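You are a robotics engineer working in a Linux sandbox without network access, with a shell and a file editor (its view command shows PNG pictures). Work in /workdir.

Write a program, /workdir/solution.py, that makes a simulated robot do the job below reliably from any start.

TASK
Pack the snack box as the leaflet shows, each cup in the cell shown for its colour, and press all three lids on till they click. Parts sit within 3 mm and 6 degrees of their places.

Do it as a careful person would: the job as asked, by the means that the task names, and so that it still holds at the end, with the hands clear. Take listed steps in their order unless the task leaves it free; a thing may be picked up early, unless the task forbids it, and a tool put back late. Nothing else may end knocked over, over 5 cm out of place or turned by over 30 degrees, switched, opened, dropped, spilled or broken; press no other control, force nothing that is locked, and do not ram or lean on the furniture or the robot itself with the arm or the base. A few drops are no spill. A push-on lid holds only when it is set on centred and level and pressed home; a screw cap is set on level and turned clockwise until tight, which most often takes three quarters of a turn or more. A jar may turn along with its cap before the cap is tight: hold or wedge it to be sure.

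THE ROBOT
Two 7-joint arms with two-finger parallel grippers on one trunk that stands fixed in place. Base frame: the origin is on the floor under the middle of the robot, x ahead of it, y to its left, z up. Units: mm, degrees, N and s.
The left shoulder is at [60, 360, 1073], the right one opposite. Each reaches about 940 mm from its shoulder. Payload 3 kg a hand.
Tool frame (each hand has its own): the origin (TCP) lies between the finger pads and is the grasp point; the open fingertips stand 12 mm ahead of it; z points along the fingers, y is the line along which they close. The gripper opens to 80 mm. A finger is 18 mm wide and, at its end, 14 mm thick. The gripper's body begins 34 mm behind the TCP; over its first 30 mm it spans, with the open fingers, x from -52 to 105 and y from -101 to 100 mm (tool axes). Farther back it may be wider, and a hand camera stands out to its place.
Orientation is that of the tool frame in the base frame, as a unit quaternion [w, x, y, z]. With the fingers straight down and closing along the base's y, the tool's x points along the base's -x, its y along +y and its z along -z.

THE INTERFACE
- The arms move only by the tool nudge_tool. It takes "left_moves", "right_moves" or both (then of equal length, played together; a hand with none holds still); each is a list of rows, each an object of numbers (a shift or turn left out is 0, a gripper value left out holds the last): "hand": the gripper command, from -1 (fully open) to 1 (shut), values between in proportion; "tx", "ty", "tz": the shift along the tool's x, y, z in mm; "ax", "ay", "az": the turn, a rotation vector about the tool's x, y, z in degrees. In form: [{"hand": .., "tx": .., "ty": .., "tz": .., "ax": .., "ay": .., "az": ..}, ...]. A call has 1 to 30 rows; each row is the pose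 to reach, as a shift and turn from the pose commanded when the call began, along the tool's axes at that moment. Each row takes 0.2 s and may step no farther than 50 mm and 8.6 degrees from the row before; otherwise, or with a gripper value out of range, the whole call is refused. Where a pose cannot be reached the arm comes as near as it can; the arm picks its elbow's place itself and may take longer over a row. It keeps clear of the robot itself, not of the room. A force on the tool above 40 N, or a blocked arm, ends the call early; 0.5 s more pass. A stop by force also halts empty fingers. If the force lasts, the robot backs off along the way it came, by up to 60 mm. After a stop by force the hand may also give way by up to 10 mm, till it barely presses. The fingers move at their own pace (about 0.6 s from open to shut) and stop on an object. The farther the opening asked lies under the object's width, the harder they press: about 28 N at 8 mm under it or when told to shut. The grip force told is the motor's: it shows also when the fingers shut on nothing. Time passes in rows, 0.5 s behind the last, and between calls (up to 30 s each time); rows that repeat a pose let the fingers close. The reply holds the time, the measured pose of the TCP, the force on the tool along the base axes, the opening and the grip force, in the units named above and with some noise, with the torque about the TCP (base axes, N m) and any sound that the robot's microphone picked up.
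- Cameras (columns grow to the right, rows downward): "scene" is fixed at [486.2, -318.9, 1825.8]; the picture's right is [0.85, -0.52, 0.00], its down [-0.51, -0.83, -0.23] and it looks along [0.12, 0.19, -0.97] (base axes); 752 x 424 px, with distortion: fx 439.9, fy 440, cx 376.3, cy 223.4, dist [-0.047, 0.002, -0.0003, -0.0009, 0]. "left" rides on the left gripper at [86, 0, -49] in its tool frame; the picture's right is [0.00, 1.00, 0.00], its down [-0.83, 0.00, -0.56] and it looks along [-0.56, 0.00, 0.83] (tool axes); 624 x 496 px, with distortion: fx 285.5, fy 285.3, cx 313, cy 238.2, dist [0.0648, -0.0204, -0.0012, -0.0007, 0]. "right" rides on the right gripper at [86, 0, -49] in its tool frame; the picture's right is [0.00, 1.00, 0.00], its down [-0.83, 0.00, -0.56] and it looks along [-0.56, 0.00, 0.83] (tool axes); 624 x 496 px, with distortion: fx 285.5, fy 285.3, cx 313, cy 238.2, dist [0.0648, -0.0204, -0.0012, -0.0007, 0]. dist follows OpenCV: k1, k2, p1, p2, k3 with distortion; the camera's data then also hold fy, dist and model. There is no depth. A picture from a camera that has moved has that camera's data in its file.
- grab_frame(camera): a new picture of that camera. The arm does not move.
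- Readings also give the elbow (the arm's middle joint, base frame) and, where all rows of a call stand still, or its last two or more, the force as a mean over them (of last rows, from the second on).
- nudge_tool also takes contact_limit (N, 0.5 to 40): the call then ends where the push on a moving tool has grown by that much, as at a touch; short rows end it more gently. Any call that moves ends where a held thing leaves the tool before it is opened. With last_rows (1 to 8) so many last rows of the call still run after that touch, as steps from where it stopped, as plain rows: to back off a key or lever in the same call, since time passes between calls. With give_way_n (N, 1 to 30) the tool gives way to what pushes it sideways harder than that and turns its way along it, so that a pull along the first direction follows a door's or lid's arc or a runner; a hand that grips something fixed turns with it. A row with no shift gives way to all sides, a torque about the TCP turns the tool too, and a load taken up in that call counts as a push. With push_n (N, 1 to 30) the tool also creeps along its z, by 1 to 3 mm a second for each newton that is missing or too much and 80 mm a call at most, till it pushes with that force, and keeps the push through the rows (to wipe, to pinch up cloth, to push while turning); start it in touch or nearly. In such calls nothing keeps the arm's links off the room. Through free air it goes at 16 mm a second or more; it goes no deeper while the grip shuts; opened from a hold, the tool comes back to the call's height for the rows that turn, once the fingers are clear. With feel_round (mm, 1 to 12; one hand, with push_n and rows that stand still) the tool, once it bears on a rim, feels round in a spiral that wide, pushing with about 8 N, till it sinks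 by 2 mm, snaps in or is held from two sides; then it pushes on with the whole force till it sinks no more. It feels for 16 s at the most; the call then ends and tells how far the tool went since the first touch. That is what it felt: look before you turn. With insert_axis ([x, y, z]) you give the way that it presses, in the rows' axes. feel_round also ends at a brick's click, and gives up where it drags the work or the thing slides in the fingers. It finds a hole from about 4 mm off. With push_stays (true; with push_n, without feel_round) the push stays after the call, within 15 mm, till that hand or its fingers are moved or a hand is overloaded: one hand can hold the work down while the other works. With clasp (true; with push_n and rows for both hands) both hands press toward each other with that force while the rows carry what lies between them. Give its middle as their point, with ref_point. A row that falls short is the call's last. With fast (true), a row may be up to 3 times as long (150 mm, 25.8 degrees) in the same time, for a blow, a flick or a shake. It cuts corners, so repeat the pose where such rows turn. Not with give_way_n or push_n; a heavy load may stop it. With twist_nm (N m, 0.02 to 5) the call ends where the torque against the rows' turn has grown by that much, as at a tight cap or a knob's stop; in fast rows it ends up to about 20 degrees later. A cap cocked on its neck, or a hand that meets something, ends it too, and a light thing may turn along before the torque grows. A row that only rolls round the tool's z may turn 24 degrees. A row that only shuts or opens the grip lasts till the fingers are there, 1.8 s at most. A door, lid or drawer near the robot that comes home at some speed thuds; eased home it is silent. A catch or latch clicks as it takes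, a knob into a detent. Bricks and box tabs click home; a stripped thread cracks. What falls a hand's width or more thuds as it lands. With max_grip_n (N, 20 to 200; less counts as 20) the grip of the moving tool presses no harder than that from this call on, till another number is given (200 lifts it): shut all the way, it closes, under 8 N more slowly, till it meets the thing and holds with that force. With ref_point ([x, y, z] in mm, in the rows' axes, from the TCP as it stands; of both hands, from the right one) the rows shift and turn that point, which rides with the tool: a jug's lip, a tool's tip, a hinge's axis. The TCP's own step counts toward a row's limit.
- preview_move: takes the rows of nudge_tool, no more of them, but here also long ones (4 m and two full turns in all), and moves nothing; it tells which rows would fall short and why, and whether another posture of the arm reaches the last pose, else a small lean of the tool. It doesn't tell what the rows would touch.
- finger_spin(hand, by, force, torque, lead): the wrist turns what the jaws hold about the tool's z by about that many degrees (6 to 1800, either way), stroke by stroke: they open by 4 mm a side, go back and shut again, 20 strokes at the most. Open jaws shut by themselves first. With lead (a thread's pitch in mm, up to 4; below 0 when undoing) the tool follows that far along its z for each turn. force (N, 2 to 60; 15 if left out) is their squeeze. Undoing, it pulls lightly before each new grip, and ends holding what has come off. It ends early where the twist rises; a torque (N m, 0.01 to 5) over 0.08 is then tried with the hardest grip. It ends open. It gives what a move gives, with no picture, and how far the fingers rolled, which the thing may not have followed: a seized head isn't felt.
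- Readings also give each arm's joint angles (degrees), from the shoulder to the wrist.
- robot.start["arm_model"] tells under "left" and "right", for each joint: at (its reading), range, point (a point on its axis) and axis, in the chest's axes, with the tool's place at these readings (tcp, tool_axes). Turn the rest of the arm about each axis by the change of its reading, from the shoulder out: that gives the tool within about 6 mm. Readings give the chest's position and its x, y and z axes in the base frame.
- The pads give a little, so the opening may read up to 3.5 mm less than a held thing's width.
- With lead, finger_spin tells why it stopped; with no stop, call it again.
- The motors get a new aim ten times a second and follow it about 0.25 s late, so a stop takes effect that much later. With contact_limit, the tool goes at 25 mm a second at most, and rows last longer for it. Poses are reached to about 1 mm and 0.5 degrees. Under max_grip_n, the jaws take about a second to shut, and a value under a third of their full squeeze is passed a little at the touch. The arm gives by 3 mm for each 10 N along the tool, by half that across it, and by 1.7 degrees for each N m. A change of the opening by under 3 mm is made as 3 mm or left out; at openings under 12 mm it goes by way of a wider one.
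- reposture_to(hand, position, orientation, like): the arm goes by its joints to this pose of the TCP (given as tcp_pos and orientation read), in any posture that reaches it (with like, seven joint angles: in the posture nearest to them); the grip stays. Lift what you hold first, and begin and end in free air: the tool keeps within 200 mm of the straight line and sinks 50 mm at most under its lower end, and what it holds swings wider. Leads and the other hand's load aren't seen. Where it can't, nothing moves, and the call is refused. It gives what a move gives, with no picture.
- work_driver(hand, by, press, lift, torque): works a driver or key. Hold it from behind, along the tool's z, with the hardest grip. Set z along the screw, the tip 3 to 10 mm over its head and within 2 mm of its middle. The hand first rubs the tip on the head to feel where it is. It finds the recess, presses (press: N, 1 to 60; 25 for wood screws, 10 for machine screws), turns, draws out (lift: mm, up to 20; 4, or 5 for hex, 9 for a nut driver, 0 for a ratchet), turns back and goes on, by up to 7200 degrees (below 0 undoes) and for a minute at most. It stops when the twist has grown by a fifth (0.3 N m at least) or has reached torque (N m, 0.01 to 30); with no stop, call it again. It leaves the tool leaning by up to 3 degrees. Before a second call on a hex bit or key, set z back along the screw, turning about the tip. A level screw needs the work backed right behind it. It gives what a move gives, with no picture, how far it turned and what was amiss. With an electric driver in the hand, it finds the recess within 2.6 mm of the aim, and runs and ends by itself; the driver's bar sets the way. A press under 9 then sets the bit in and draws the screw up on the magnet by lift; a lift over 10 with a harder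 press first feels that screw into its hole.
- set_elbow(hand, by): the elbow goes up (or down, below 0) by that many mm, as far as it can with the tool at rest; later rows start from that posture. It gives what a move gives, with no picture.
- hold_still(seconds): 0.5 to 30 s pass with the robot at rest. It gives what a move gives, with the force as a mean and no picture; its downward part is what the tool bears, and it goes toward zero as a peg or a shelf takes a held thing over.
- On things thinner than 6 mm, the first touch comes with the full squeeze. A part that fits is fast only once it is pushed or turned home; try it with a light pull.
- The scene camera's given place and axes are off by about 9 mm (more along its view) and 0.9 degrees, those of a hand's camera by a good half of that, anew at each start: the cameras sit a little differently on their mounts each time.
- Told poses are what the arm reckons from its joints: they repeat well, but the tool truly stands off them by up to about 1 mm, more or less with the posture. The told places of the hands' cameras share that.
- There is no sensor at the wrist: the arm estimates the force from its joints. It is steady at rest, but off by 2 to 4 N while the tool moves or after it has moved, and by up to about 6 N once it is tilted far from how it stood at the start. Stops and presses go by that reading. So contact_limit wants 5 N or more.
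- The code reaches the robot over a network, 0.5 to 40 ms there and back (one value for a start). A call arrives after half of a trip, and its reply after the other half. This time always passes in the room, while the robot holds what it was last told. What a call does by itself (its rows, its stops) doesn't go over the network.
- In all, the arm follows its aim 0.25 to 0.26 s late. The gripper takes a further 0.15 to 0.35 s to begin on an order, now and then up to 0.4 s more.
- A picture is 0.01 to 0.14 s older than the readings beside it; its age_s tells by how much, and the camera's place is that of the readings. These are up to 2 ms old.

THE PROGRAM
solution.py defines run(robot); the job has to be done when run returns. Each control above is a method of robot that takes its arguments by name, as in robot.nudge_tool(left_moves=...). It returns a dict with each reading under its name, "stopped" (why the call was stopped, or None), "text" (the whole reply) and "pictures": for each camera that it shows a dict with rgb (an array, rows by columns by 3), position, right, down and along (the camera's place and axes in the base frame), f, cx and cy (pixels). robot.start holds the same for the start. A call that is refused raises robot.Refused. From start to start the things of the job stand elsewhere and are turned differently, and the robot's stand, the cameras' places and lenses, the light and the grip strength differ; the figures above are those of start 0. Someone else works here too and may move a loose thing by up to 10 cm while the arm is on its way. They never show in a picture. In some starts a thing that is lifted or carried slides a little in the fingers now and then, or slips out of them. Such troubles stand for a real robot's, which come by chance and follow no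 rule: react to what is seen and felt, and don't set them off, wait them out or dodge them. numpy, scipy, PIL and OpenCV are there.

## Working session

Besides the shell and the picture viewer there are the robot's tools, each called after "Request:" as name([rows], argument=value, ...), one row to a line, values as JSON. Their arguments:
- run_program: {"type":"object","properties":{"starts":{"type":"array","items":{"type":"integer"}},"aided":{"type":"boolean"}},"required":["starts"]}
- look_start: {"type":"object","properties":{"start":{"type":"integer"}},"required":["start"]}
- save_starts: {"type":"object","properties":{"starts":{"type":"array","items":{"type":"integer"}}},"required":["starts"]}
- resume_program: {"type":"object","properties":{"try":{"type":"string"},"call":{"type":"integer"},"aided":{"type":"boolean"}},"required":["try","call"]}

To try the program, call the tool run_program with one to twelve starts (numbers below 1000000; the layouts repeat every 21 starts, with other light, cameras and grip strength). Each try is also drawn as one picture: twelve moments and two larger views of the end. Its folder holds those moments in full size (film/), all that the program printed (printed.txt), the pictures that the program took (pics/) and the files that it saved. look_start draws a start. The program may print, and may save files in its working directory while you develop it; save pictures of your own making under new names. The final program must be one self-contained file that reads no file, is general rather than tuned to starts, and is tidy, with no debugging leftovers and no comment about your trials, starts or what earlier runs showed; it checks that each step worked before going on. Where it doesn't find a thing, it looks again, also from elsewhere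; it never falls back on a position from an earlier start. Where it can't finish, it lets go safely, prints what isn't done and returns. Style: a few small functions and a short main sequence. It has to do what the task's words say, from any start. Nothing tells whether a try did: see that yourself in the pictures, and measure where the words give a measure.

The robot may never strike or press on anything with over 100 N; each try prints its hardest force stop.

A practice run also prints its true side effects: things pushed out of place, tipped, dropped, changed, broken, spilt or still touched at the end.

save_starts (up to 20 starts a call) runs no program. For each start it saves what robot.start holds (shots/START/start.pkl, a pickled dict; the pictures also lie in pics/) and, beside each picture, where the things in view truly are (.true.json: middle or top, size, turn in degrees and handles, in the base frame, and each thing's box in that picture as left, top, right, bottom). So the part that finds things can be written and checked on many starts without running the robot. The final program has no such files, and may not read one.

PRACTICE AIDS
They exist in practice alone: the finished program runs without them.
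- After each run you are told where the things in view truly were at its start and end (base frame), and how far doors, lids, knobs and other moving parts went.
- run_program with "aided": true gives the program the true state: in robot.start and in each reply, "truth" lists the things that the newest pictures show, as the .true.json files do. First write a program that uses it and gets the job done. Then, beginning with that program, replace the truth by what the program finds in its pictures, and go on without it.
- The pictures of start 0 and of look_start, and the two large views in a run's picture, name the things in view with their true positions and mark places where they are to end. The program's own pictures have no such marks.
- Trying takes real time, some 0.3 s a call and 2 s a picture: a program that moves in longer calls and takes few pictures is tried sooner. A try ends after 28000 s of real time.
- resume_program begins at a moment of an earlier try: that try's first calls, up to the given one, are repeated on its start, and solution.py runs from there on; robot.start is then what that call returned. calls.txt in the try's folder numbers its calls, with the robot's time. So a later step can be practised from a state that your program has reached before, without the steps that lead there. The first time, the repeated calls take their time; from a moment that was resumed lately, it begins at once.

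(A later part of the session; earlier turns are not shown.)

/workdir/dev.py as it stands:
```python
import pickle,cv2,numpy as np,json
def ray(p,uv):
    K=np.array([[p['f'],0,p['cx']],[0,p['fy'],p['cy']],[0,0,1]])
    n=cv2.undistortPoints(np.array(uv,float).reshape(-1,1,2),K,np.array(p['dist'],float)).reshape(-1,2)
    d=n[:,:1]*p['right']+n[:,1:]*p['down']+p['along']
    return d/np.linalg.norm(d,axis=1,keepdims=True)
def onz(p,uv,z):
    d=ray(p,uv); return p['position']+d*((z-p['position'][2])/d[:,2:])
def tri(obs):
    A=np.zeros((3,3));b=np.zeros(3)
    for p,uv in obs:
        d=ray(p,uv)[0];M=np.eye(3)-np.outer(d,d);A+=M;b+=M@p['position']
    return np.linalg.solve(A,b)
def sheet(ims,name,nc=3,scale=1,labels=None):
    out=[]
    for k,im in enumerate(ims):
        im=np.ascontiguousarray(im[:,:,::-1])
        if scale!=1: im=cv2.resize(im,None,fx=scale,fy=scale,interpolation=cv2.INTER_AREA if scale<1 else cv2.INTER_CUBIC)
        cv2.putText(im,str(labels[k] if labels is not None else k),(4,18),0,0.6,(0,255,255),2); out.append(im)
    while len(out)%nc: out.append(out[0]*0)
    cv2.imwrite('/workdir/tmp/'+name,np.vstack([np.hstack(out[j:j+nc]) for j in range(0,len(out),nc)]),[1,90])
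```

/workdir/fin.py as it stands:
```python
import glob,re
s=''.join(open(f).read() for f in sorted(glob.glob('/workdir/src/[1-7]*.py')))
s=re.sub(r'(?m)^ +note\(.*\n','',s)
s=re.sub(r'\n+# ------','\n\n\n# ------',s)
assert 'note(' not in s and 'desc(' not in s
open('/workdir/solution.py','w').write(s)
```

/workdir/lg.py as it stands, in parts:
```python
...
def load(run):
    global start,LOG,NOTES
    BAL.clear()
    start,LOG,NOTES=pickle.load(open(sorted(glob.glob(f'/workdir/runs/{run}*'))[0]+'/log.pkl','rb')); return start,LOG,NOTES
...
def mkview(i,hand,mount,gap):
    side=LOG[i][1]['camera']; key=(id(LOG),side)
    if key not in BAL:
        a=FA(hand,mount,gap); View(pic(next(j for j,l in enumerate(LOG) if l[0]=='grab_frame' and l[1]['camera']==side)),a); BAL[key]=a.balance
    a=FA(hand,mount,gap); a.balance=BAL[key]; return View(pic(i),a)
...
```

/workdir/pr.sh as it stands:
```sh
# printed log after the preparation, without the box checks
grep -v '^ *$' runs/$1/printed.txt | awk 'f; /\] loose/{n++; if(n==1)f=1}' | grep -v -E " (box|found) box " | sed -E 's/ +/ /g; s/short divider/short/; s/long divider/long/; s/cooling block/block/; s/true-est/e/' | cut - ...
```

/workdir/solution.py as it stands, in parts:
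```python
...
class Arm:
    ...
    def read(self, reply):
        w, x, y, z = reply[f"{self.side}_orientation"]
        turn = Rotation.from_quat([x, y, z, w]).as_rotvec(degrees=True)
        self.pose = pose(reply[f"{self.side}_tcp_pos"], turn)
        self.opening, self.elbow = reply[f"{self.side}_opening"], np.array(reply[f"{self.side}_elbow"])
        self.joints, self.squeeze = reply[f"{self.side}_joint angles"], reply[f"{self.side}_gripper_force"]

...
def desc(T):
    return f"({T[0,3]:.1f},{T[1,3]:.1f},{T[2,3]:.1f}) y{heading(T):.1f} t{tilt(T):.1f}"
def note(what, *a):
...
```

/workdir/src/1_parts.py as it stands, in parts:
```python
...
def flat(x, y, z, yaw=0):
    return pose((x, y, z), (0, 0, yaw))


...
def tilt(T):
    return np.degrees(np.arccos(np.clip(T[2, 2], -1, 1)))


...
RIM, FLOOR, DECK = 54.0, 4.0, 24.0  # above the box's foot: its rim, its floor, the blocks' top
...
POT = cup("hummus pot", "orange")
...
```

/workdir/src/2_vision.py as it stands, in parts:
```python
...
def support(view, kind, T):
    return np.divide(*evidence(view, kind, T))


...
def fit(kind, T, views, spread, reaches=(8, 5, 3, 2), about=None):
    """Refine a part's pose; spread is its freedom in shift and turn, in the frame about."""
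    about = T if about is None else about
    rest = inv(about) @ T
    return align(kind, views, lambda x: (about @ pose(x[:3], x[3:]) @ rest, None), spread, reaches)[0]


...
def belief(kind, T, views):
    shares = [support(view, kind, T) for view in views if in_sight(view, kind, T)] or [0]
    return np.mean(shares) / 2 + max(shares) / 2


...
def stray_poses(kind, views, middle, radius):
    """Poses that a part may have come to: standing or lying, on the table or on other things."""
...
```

View /workdir/tmp/out.png

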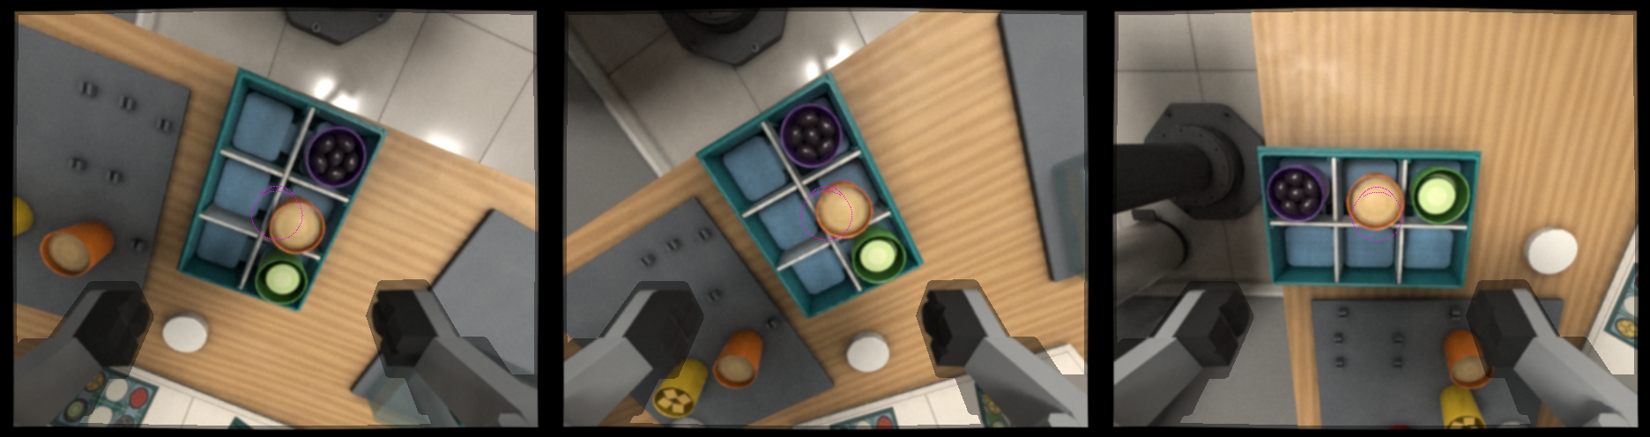

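```bash
cd /workdir && cat lg.py; cat src/9_dev.py; cat both.txt | head -80
```

```text
from offl import *
import sys
def load(run):
    global start,LOG,NOTES
    BAL.clear()
    start,LOG,NOTES=pickle.load(open(sorted(glob.glob(f'/workdir/runs/{run}*'))[0]+'/log.pkl','rb')); return start,LOG,NOTES
KINDS={k.name:k for k in list(globals().values()) if isinstance(k,Kind)}
def pic(i): return list(LOG[i][2]['pictures'].values())[0]
BAL={}
def mkview(i,hand,mount,gap):
    side=LOG[i][1]['camera']; key=(id(LOG),side)
    if key not in BAL:
        a=FA(hand,mount,gap); View(pic(next(j for j,l in enumerate(LOG) if l[0]=='grab_frame' and l[1]['camera']==side)),a); BAL[key]=a.balance
    a=FA(hand,mount,gap); a.balance=BAL[key]; return View(pic(i),a)
def truth(i):
    t=LOG[i][2].get('truth',[]); return t['things'] if isinstance(t,dict) else t

# ---------------------------------------------------------------- practice-only logging
import pickle, sys, traceback, time
np.set_printoptions(linewidth=250, suppress=True, precision=1)
LOG, NOTES = [], []
def desc(T):
    return f"({T[0,3]:.1f},{T[1,3]:.1f},{T[2,3]:.1f}) y{heading(T):.1f} t{tilt(T):.1f}"
def note(what, *a):
    if a and isinstance(a[0], Kind):
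        kind, T, views = a[:3]
        s = f"{what} {kind.name} {desc(T)} sup {[round(float(support(v, kind, T)), 2) for v in views]}"
        if len(a) > 3: s += f" off {screw(inv(a[3]) @ T)}"
        truth = next((r['truth'] for n, k, r in LOG[::-1] if isinstance(r, dict) and 'truth' in r), None)
        if truth:
            truth = truth['things'] if isinstance(truth, dict) else truth
            mid = apply(T, (0, 0, 27 if kind is BOX else kind.height / 2))
            c = [t for t in truth if t['name'].endswith(kind.name)]
            if c:
                t = min(c, key=lambda t: norm(t['centre'] - mid))
                s += f" | true-est {t['centre'] - mid} y{t['yaw']} t{t['tilt']}"
        NOTES.append((what, kind.name, T, [(v.index, v.hand, v.arm.mount, v.gap) for v in views]))
        print(f"[{len(LOG)}] n{len(NOTES) - 1}", s)
    else:
        print(f"[{len(LOG)}]", what, *a)
_init = View.__init__
def _vinit(self, picture, arm):
    _init(self, picture, arm); self.index, self.gap = len(LOG) - 1, arm.opening
View.__init__ = _vinit
class Tap:
    def __init__(s, robot):
        s.robot, s.start, s.Refused = robot, robot.start, robot.Refused
    def __getattr__(s, name):
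        def call(**kw):
            r = getattr(s.robot, name)(**kw)
            LOG.append((name, kw, r))
            odd = [l for l in r['text'].split('\n') if not l.startswith(('t:', 'left_', 'right_', 'chest', 'taken', 'left joints', 'right joints'))]
            side = 'left' if 'left_moves' in kw else 'right'
            odd = [l for l in odd if not l.startswith("stops so far")]
            if name != "set_elbow" and odd or VERBOSE and name == 'nudge_tool' and (len(kw) > 1 or 'hand' in kw[side + '_moves'][0]):
                print(f"   [{len(LOG) - 1}] {side} t{r.get('t')}", {k: v for k, v in kw.items() if 'moves' not in k}, r.get(side + '_tcp_pos'), 'F', r.get(side + '_contact_force'), 'open', r.get(side + '_opening'), r.get(side + '_gripper_force'), ' / '.join(odd).replace(': the force on the tool changed by as much as was asked', ' TOUCH').split('; the commanded')[0][:230])
            return r
        return call
VERBOSE = False
exec(DEV)
_run = run
def run(robot):
    try:
        _run(Tap(robot))
    except Exception:
        traceback.print_exc(file=sys.stdout)
    pickle.dump((robot.start, LOG, NOTES), open('log.pkl', 'wb'))
    print('cpu', time.process_time(), '\n' + ' ' * 3000)
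# test harness: chosen parts are let go over the box, or are taken to sit otherwise in the fingers
_place, _done, ALL = place, set(), list(STEPS)
STEPS[:] = [ALL[n] for n in globals().get('KEEP', range(15))]
_rng = np.random.default_rng()
_u = lambda a, b: _rng.choice([-1, 1]) * _rng.uniform(a, b)
def place(bench, arm, step):
    n = ALL.index(step)
    if step in _done: return _place(bench, arm, step)
    _done.add(step)
    if _rng.random() < SLIDE.get(n, 0):
        off = pose((_u(2, 5), 0, _rng.uniform(0, 2)), (0, _u(3, 11), 0))
        print("TEST slide", step.kind.name, screw(off)); arm.load.held = off @ arm.load.held
    elif _rng.random() < DROP.get(n, 0):
        slot = step.slot @ plan_drop(arm, step.kind, arm.load.held, bench.box @ step.slot)[1]
        goal = bench.box @ raised(slot, RIM + 25 - slot[2, 3]) @ inv(arm.load.held)
        back = unit((arm.aim - goal)[:3, 3] * (1, 1, 0)) * _rng.uniform(0, 1) ** POW * FAR
        bench.use(arm).travel(pose(back + (0, 0, -_rng.uniform(0, 8))) @ goal @ pose(turn=(0, _u(*globals().get("TIP", (0, 14))), 0)))
        point = arm.pose[:3, 3]
        print("TEST drop", step.kind.name, back)
        arm.grip(arm.opening + 14)
        raise Trouble("TEST", point)
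    return _place(bench, arm, step)
_pack = pack
def pack(bench, step):
    try:
        _pack(bench, step)
    except Lost as e:
        print("TEST gave up:", step.kind.name, e)
        raise
# test harness: the first dip lid is turned upside down by a handover and set down again
_locate, _hand_over, _flipped = locate, hand_over, []
def locate(bench, kind):
    arm, view, T = _locate(bench, kind)
    if kind is DIP_LID and not _flipped and _rng.random() < FLIP:
        _flipped.append(0); print("TEST flip"); T = T @ kind.inverted
    return arm, view, T
def hand_over(bench, giver, kind, *a):
    arm = _hand_over(bench, giver, kind, *a)
    if kind is DIP_LID and _flipped == [0]:
        _flipped.append(1); raise Trouble("TEST flipped")
    return arm
```

```bash
cd /workdir && cat offl.py | head -40; cat > t44.py <<'E'
from lg import *
start,LOG,NOTES=load('039_start5')
what,name,T,vs=NOTES[78]
views=[mkview(*v) for v in vs]
box=NOTES[77][2]
kind=POT
T0=fit(kind, box@flat(0,33.3,DECK), views,(3,3,.5,.5,.5,3))
print('in place',T0[:3,3].round(1),tilt(T0),belief(kind,T0,views))
for T1 in stray_poses(kind,views,T[:3,3],250):
    b=belief(kind,T1,views)
    if b>.4: print(T1[:3,3].round(1),round(tilt(T1)),round(b,2),[round(float(support(v,kind,T1)),2) for v in views])
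E
python3 t44.py
```

```text
import pickle,glob,numpy as np,cv2,time
from dev import sheet
np.set_printoptions(linewidth=200,suppress=True,precision=2)
exec(''.join(open(f).read() for f in sorted(glob.glob('/workdir/src/[1-7]*.py'))))
class FA:
    def __init__(s,T,mount,opening,cal=True): s.pose,s.mount,s.opening,s.calibrated=T,mount,opening,cal; s.balance=None
def draw(v,kind,T,im=None,col=(1,0,1),s=1):
    if im is None: im=cv2.resize(v.rgb*(.6+.4*v.open[...,None]),None,fx=s,fy=s,interpolation=cv2.INTER_CUBIC)
    for a in outline(v,kind,T)[1]: cv2.circle(im,tuple(np.round((a+.5)*s-.5).astype(int).tolist()),1 if s>1 else 0,col,-1)
    return im
def u8(im): return (np.clip(im,0,1)*255).astype(np.uint8)
def desc(T,h=0):
    p=apply(T,[0,0,h]); return f"({p[0]:.1f},{p[1]:.1f},{p[2]-h:.1f}) y{heading(T):.1f} t{tilt(T):.1f}"
def crop(v,kind,T,reach=2,s=3,half=150,gain=1.3):
    im=cv2.resize(v.rgb*(.6+.4*v.open[...,None])*gain,None,fx=s,fy=s,interpolation=cv2.INTER_CUBIC)
    for a in outline(v,kind,T,reach)[1]: cv2.circle(im,tuple(np.round((a+.5)*s-.5).astype(int).tolist()),1,(1,0,1),-1)
    for a in match(v,kind,T,reach)[2]: cv2.circle(im,tuple(np.round((a+.5)*s-.5).astype(int).tolist()),1,(0,1,0),-1)
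    u=np.clip((v.project(apply(T,[0,0,kind.height*.7]))*s).astype(int),0,[624*s,496*s])
    return u8(np.pad(im,((half,half),(half,half),(0,0)))[u[1]:u[1]+2*half,u[0]:u[0]+2*half])
def note(*a): pass
in place [664.2  38.3 764.3] 0.5424940849936157 0.9217361111111112
[ 778.8 -174.9  747.5] 0 1.0 [1.0, 1.0, 1.0]
[ 780.6 -177.   791.7] 180 0.82 [0.72, 0.81, 0.85]
[ 778.3 -178.2  701.2] 4 0.55 [0.45, 0.57, 0.57]
[ 777.4 -173.3  750. ] 180 0.5 [0.42, 0.44, 0.53]
[663.9  38.2 764.5] 0 0.91 [0.71, 0.9, 0.96]
[664.3  37.1 815.3] 180 0.61 [0.45, 0.57, 0.65]
[ 778.7 -174.9  747.5] 0 1.0 [1.0, 1.0, 1.0]
[ 776.4 -177.2  791.6] 172 0.94 [0.78, 0.83, 1.0]
[ 777.5 -178.1  701.9] 5 0.54 [0.45, 0.56, 0.56]
[ 777.2 -172.8  750.5] 180 0.48 [0.42, 0.44, 0.51]
[ 776.7 -177.2  702.5] 5 0.53 [0.42, 0.56, 0.52]
[ 776.2 -171.8  752.2] 180 0.51 [0.4, 0.47, 0.54]
[ 798.9 -166.6  775.6] 86 0.58 [0.57, 0.61, 0.45]
[ 765.7 -159.3  765.5] 84 0.84 [0.79, 0.91, 0.63]
[ 761.8 -190.4  776.9] 92 0.52 [0.51, 0.54, 0.48]
[ 788.2 -193.   776.4] 100 0.87 [0.77, 0.85, 0.9]
[ 746.4 -145.5  808.5] 122 0.65 [0.74, 0.57, 0.39]
[ 762.  -190.5  777. ] 92 0.49 [0.5, 0.48, 0.47]
[ 806.3 -182.4  757.4] 71 0.54 [0.56, 0.48, 0.54]
[ 798.6 -166.2  776. ] 86 0.57 [0.56, 0.61, 0.43]
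[ 798.8 -166.3  775.8] 86 0.56 [0.56, 0.6, 0.4]
[ 765.9 -159.6  765.7] 85 0.82 [0.78, 0.87, 0.64]
[ 763.3 -193.2  774.4] 90 0.52 [0.55, 0.44, 0.46]
[ 778.7 -174.9  747.5] 0 1.0 [1.0, 1.0, 1.0]
[ 798.5 -166.2  776.1] 87 0.58 [0.53, 0.62, 0.44]
[ 746.6 -145.   808.8] 122 0.66 [0.75, 0.58, 0.39]
[ 762.  -190.7  776.6] 92 0.52 [0.5, 0.54, 0.47]
[ 788.3 -193.1  776.3] 100 0.87 [0.82, 0.83, 0.89]
[681.9  51.9 794.9] 94 0.45 [0.49, 0.3, 0.46]
[651.   53.4 798.1] 75 0.43 [0.41, 0.46, 0.34]
[649.3  21.3 790.8] 84 0.51 [0.45, 0.34, 0.57]
[678.3  24.6 801.1] 90 0.48 [0.33, 0.43, 0.53]
[ 798.8 -166.7  776. ] 87 0.58 [0.57, 0.62, 0.43]
[ 766.1 -159.3  765.4] 84 0.83 [0.79, 0.88, 0.65]
[ 771.6 -198.4  767.4] 79 0.64 [0.55, 0.67, 0.63]
[ 787.9 -192.8  776.7] 100 0.86 [0.76, 0.87, 0.89]
[ 746.6 -144.8  808.9] 122 0.65 [0.74, 0.55, 0.38]
[ 761.8 -190.4  776.9] 92 0.52 [0.5, 0.54, 0.46]
[ 788.1 -192.9  776.5] 100 0.86 [0.76, 0.85, 0.89]
[ 798.5 -166.1  776.1] 87 0.57 [0.55, 0.61, 0.43]
```

```bash
cd /workdir && sh pr.sh 039_start18 220 | grep -A30 "TEST flip$" | cut -c1-220; echo; sh pr.sh 039_start2 220 | grep -A22 "TEST flip$" | cut -c1-220;  echo; sh pr.sh 039_start10 220 | grep -A22 "TEST flip$" | cut -c1-220
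```

```text
TEST flip
[384] plan 11.0
[387] n83 pick dip lid (662.1,-270.6,759.5) y-180.0 t180.0 sup [0.61, 0.91] | e [-0.1 0.6 0.5] y-109.0 t0
 [390] right t638.0 {'contact_limit': 7} [661.7, -270.5, 766.0] F [0.9, -0.3, -1.0] open 71.6 0.1 stopped in row 6 (right hand) TOUCH
[395] n84 lifted dip lid (661.5,-270.6,871.7) y179.7 t178.1 sup [0.3] off [-0.2 0.1 -0.9 -1.8 -1.4 0.4] | e [ 0.6 0.8 -0.7] y-109.0 t1
[408] n85 pick dip lid (561.4,3.4,929.6) y46.9 t80.5 sup [0.57, 0.81] | e [-1.4 0.7 1.4] y167.0 t100
dip lid: TEST flipped
 [426] left t687.3 {'contact_limit': 7} [603.6, -208.4, 803.5] F [1.0, -2.7, 0.3] open 56.8 34.2 stopped in row 3 (left hand) TOUCH
[442] n88 search dip lid (603.6,-208.4,740.0) y-0.0 t0.0 sup [0.02, 0.02, 0.03] | e [ 1.4 13.4 31. ] y112.0 t106
[442] n89 stray dip lid (662.8,-405.4,743.8) y-0.5 t10.9 sup [1.0, 1.0, 1.0] | e [-1.5 2.3 2.3] y-175.0 t12
[444] n90 locate dip lid (661.7,-403.8,744.3) y-0.5 t10.9 sup [1.0] off [-1.1 1.6 0.1 -0. -0. -0. ] | e [-0.4 0.7 1.8] y-175.0 t12
[444] grasp 300 5 4
[444] plan 4.0
[448] n91 pick dip lid (661.6,-404.3,745.3) y-60.1 t10.5 sup [1.0, 1.0] | e [-0.2 1.2 0.8] y-175.0 t12
[461] n95 after olive cup (557.0,17.6,764.5) y-143.1 t0.0 sup [1.0] off [-0.3 0.3 0.5 -0. -0. -0.1] | e [-0. -0.6 -0.5] y-106.0 t0
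[463] n97 after cucumber cup (450.4,-62.3,764.4) y-142.8 t0.0 sup [1.0] off [ 1.1 -0.3 0.4 -0. 0. 0. ] | e [-0.4 -0.7 -0.4] y62.0 t0
[465] n99 after hummus pot (504.7,-22.4,764.4) y-142.9 t0.0 sup [1.0] off [-0.5 0.6 0.4 -0. -0. -0. ] | e [-0.8 -0.6 -0.4] y-57.0 t0
[471] short by False [-0.1 -0.2 -0.4 0.1 -0.2 0.1]
 [475] right t772.1 {'contact_limit': 5} [505.4, -23.0, 824.2] F [0.0, 1.5, 1.0] open 0.0 24.9 heard: snap / stopped in row 19 (right hand) TOUCH
[481] n102 after dip lid (505.2,-22.9,800.2) y-143.0 t0.0 sup [1.0] off [-1. -0.2 0.2 0. -0. -0.1] | e [-0.2 -0.1 -0.2] y-32.0 t0
The box is packed and all three lids have clicked.
cpu 42.490411824 

TEST flip
[504] plan 11.0
[507] n100 pick dip lid (826.4,-349.9,756.4) y-179.8 t171.3 sup [1.0, 1.0] | e [ 0.6 -0.1 0.5] y99.0 t10
[514] n101 lifted dip lid (824.6,-349.1,865.5) y-179.3 t170.9 sup [0.86] off [-1.7 -0.9 0.8 2.5 0.1 -0.7] | e [ 2.3 -1.1 1.4] y99.0 t10
 [514] right t852.2 {} [777.9, -274.2, 882.0] F [-0.8, 1.2, -0.8] open 45.1 0.2 stopped in row 6 (right hand): the held thing left the tool
dip lid: it slipped out of the right hand
[527] n104 search dip lid (777.9,-274.2,740.0) y-0.0 t0.0 sup [0.09, 0.12, 0.13] | e [ 0.1 -11.8 8. ] y116.0 t0
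[527] n105 stray dip lid (777.3,-285.8,746.7) y2.8 t0.0 sup [1.0, 1.0, 1.0] | e [ 0.7 -0.2 1.3] y116.0 t0
[529] n106 locate dip lid (777.5,-285.5,747.9) y2.8 t0.0 sup [1.0] off [ 0.2 0.3 1.2 -0. -0. -0. ] | e [ 0.5 -0.5 0.1] y116.0 t0
[529] grasp 50 0 0
[529] plan 0.0
[532] n107 pick dip lid (777.4,-285.5,747.9) y52.8 t0.0 sup [1.0, 1.0] | e [ 0.6 -0.5 0.1] y116.0 t0
[542] n111 after olive cup (673.8,118.4,764.4) y-101.3 t0.0 sup [1.0] off [-0.8 0.3 0.4 -0. -0. -0.1] | e [ 0.2 -0.4 -0.4] y-21.0 t0
[544] n113 after cucumber cup (648.3,-12.6,764.4) y-101.1 t0.0 sup [1.0] off [ 0.8 0.7 0.4 -0. 0. 0. ] | e [-0.3 -0.4 -0.4] y-179.0 t0
[546] n115 after hummus pot (661.1,52.2,764.4) y-101.2 t0.0 sup [1.0] off [ 0.1 0.6 0.4 -0. -0. -0. ] | e [-0.1 -0.2 -0.4] y-106.0 t0
[552] short by False [ 0.4 0.3 0.1 0.1 0. -0.2]
 [556] right t920.5 {'contact_limit': 5} [661.8, 52.6, 824.7] F [-0.7, 0.9, 2.3] open 0.0 26.8 stopped in row 17 (right hand) TOUCH
[558] press 10 False 0.4000000559867658
[559] press 15 False -0.0999999440132342
[560] press 20 False -0.3999999440131887
 [560] right t927.3 {'push_n': 25} [663.6, 53.7, 822.8] F [-3.5, -1.4, 24.1] open 0.0 27.6 heard: snap
[561] press 25 True -1.199999944013257
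[566] n118 after dip lid (659.8,51.9,800.0) y-101.0 t0.0 sup [1.0] off [ 1.1 -1.1 0. 0. 0. 0.1] | e [ 0.3 0.1 -1. ] y98.0 t0

TEST flip
[412] plan 10.0
[415] n84 pick dip lid (777.5,-258.9,760.1) y-180.0 t180.0 sup [1.0, 0.01] | e [-11.5 30.9 -0.1] y-87.0 t0
dip lid: it is no longer where it was
[426] n87 search dip lid (776.7,-258.8,740.0) y-0.0 t0.0 sup [0.0, 0.0, 0.0] | e [-17.7 46.8 8. ] y-85.0 t0
[426] n88 stray dip lid (758.6,-211.1,747.1) y2.7 t0.0 sup [1.0, 1.0, 1.0] | e [ 0.4 -0.9 0.9] y-85.0 t0
[428] n89 locate dip lid (758.2,-211.4,748.3) y2.7 t0.0 sup [1.0] off [-0.4 -0.3 1.2 0. -0. -0. ] | e [ 0.8 -0.6 -0.3] y-85.0 t0
[428] grasp 50 0 0
[428] plan 0.0
[431] n90 pick dip lid (758.4,-211.4,748.0) y52.7 t0.0 sup [1.0, 1.0] | e [ 0.6 -0.6 0. ] y-85.0 t0
[443] n94 after olive cup (693.8,95.0,764.2) y-95.6 t0.0 sup [0.99] off [-0.3 -0.2 0.2 0. -0. 0. ] | e [ 0.2 -1. -0.2] y-64.0 t0
[445] n96 after cucumber cup (680.6,-36.1,764.2) y-95.8 t0.0 sup [1.0] off [-0.8 0. 0.2 -0. -0. -0. ] | e [ 0.4 -0.9 -0.2] y-175.0 t0
[447] n98 after hummus pot (686.7,29.1,764.3) y-95.9 t0.0 sup [1.0] off [-0.5 -0.6 0.3 0. -0. -0.1] | e [ 0.3 -0.1 -0.3] y170.0 t0
[453] short by False [ 0.3 0.3 0.5 0. -0.1 -0.1]
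 [457] right t757.6 {'contact_limit': 5} [686.6, 29.9, 824.6] F [-1.6, 2.4, 0.1] open 0.0 29.6 heard: snap / stopped in row 19 (right hand) TOUCH
[463] n101 after dip lid (686.1,29.4,800.3) y-95.9 t0.0 sup [0.92] off [-1.1 -0.6 0.3 -0. -0. -0.1] | e [-0.1 -0.4 -0.3] y-99.0 t0
The box is packed and all three lids have clicked.
cpu 51.880260303 
```

```bash
cd /workdir && cp -r src src_bak_040 && python3 fin.py && python3 - <<'E'
import ast
s=open('solution.py').read(); ast.parse(s)
print(len(s.splitlines()), max(map(len,s.splitlines())), 'note(' in s, 'desc(' in s, 'TEST' in s, 'open(' in s)
E
cp solution.py solution_040.py; python3 -m pyflakes solution.py 2>&1 | head
```

```text
1517 119 False False False False
python3.13: No module named pyflakes
```

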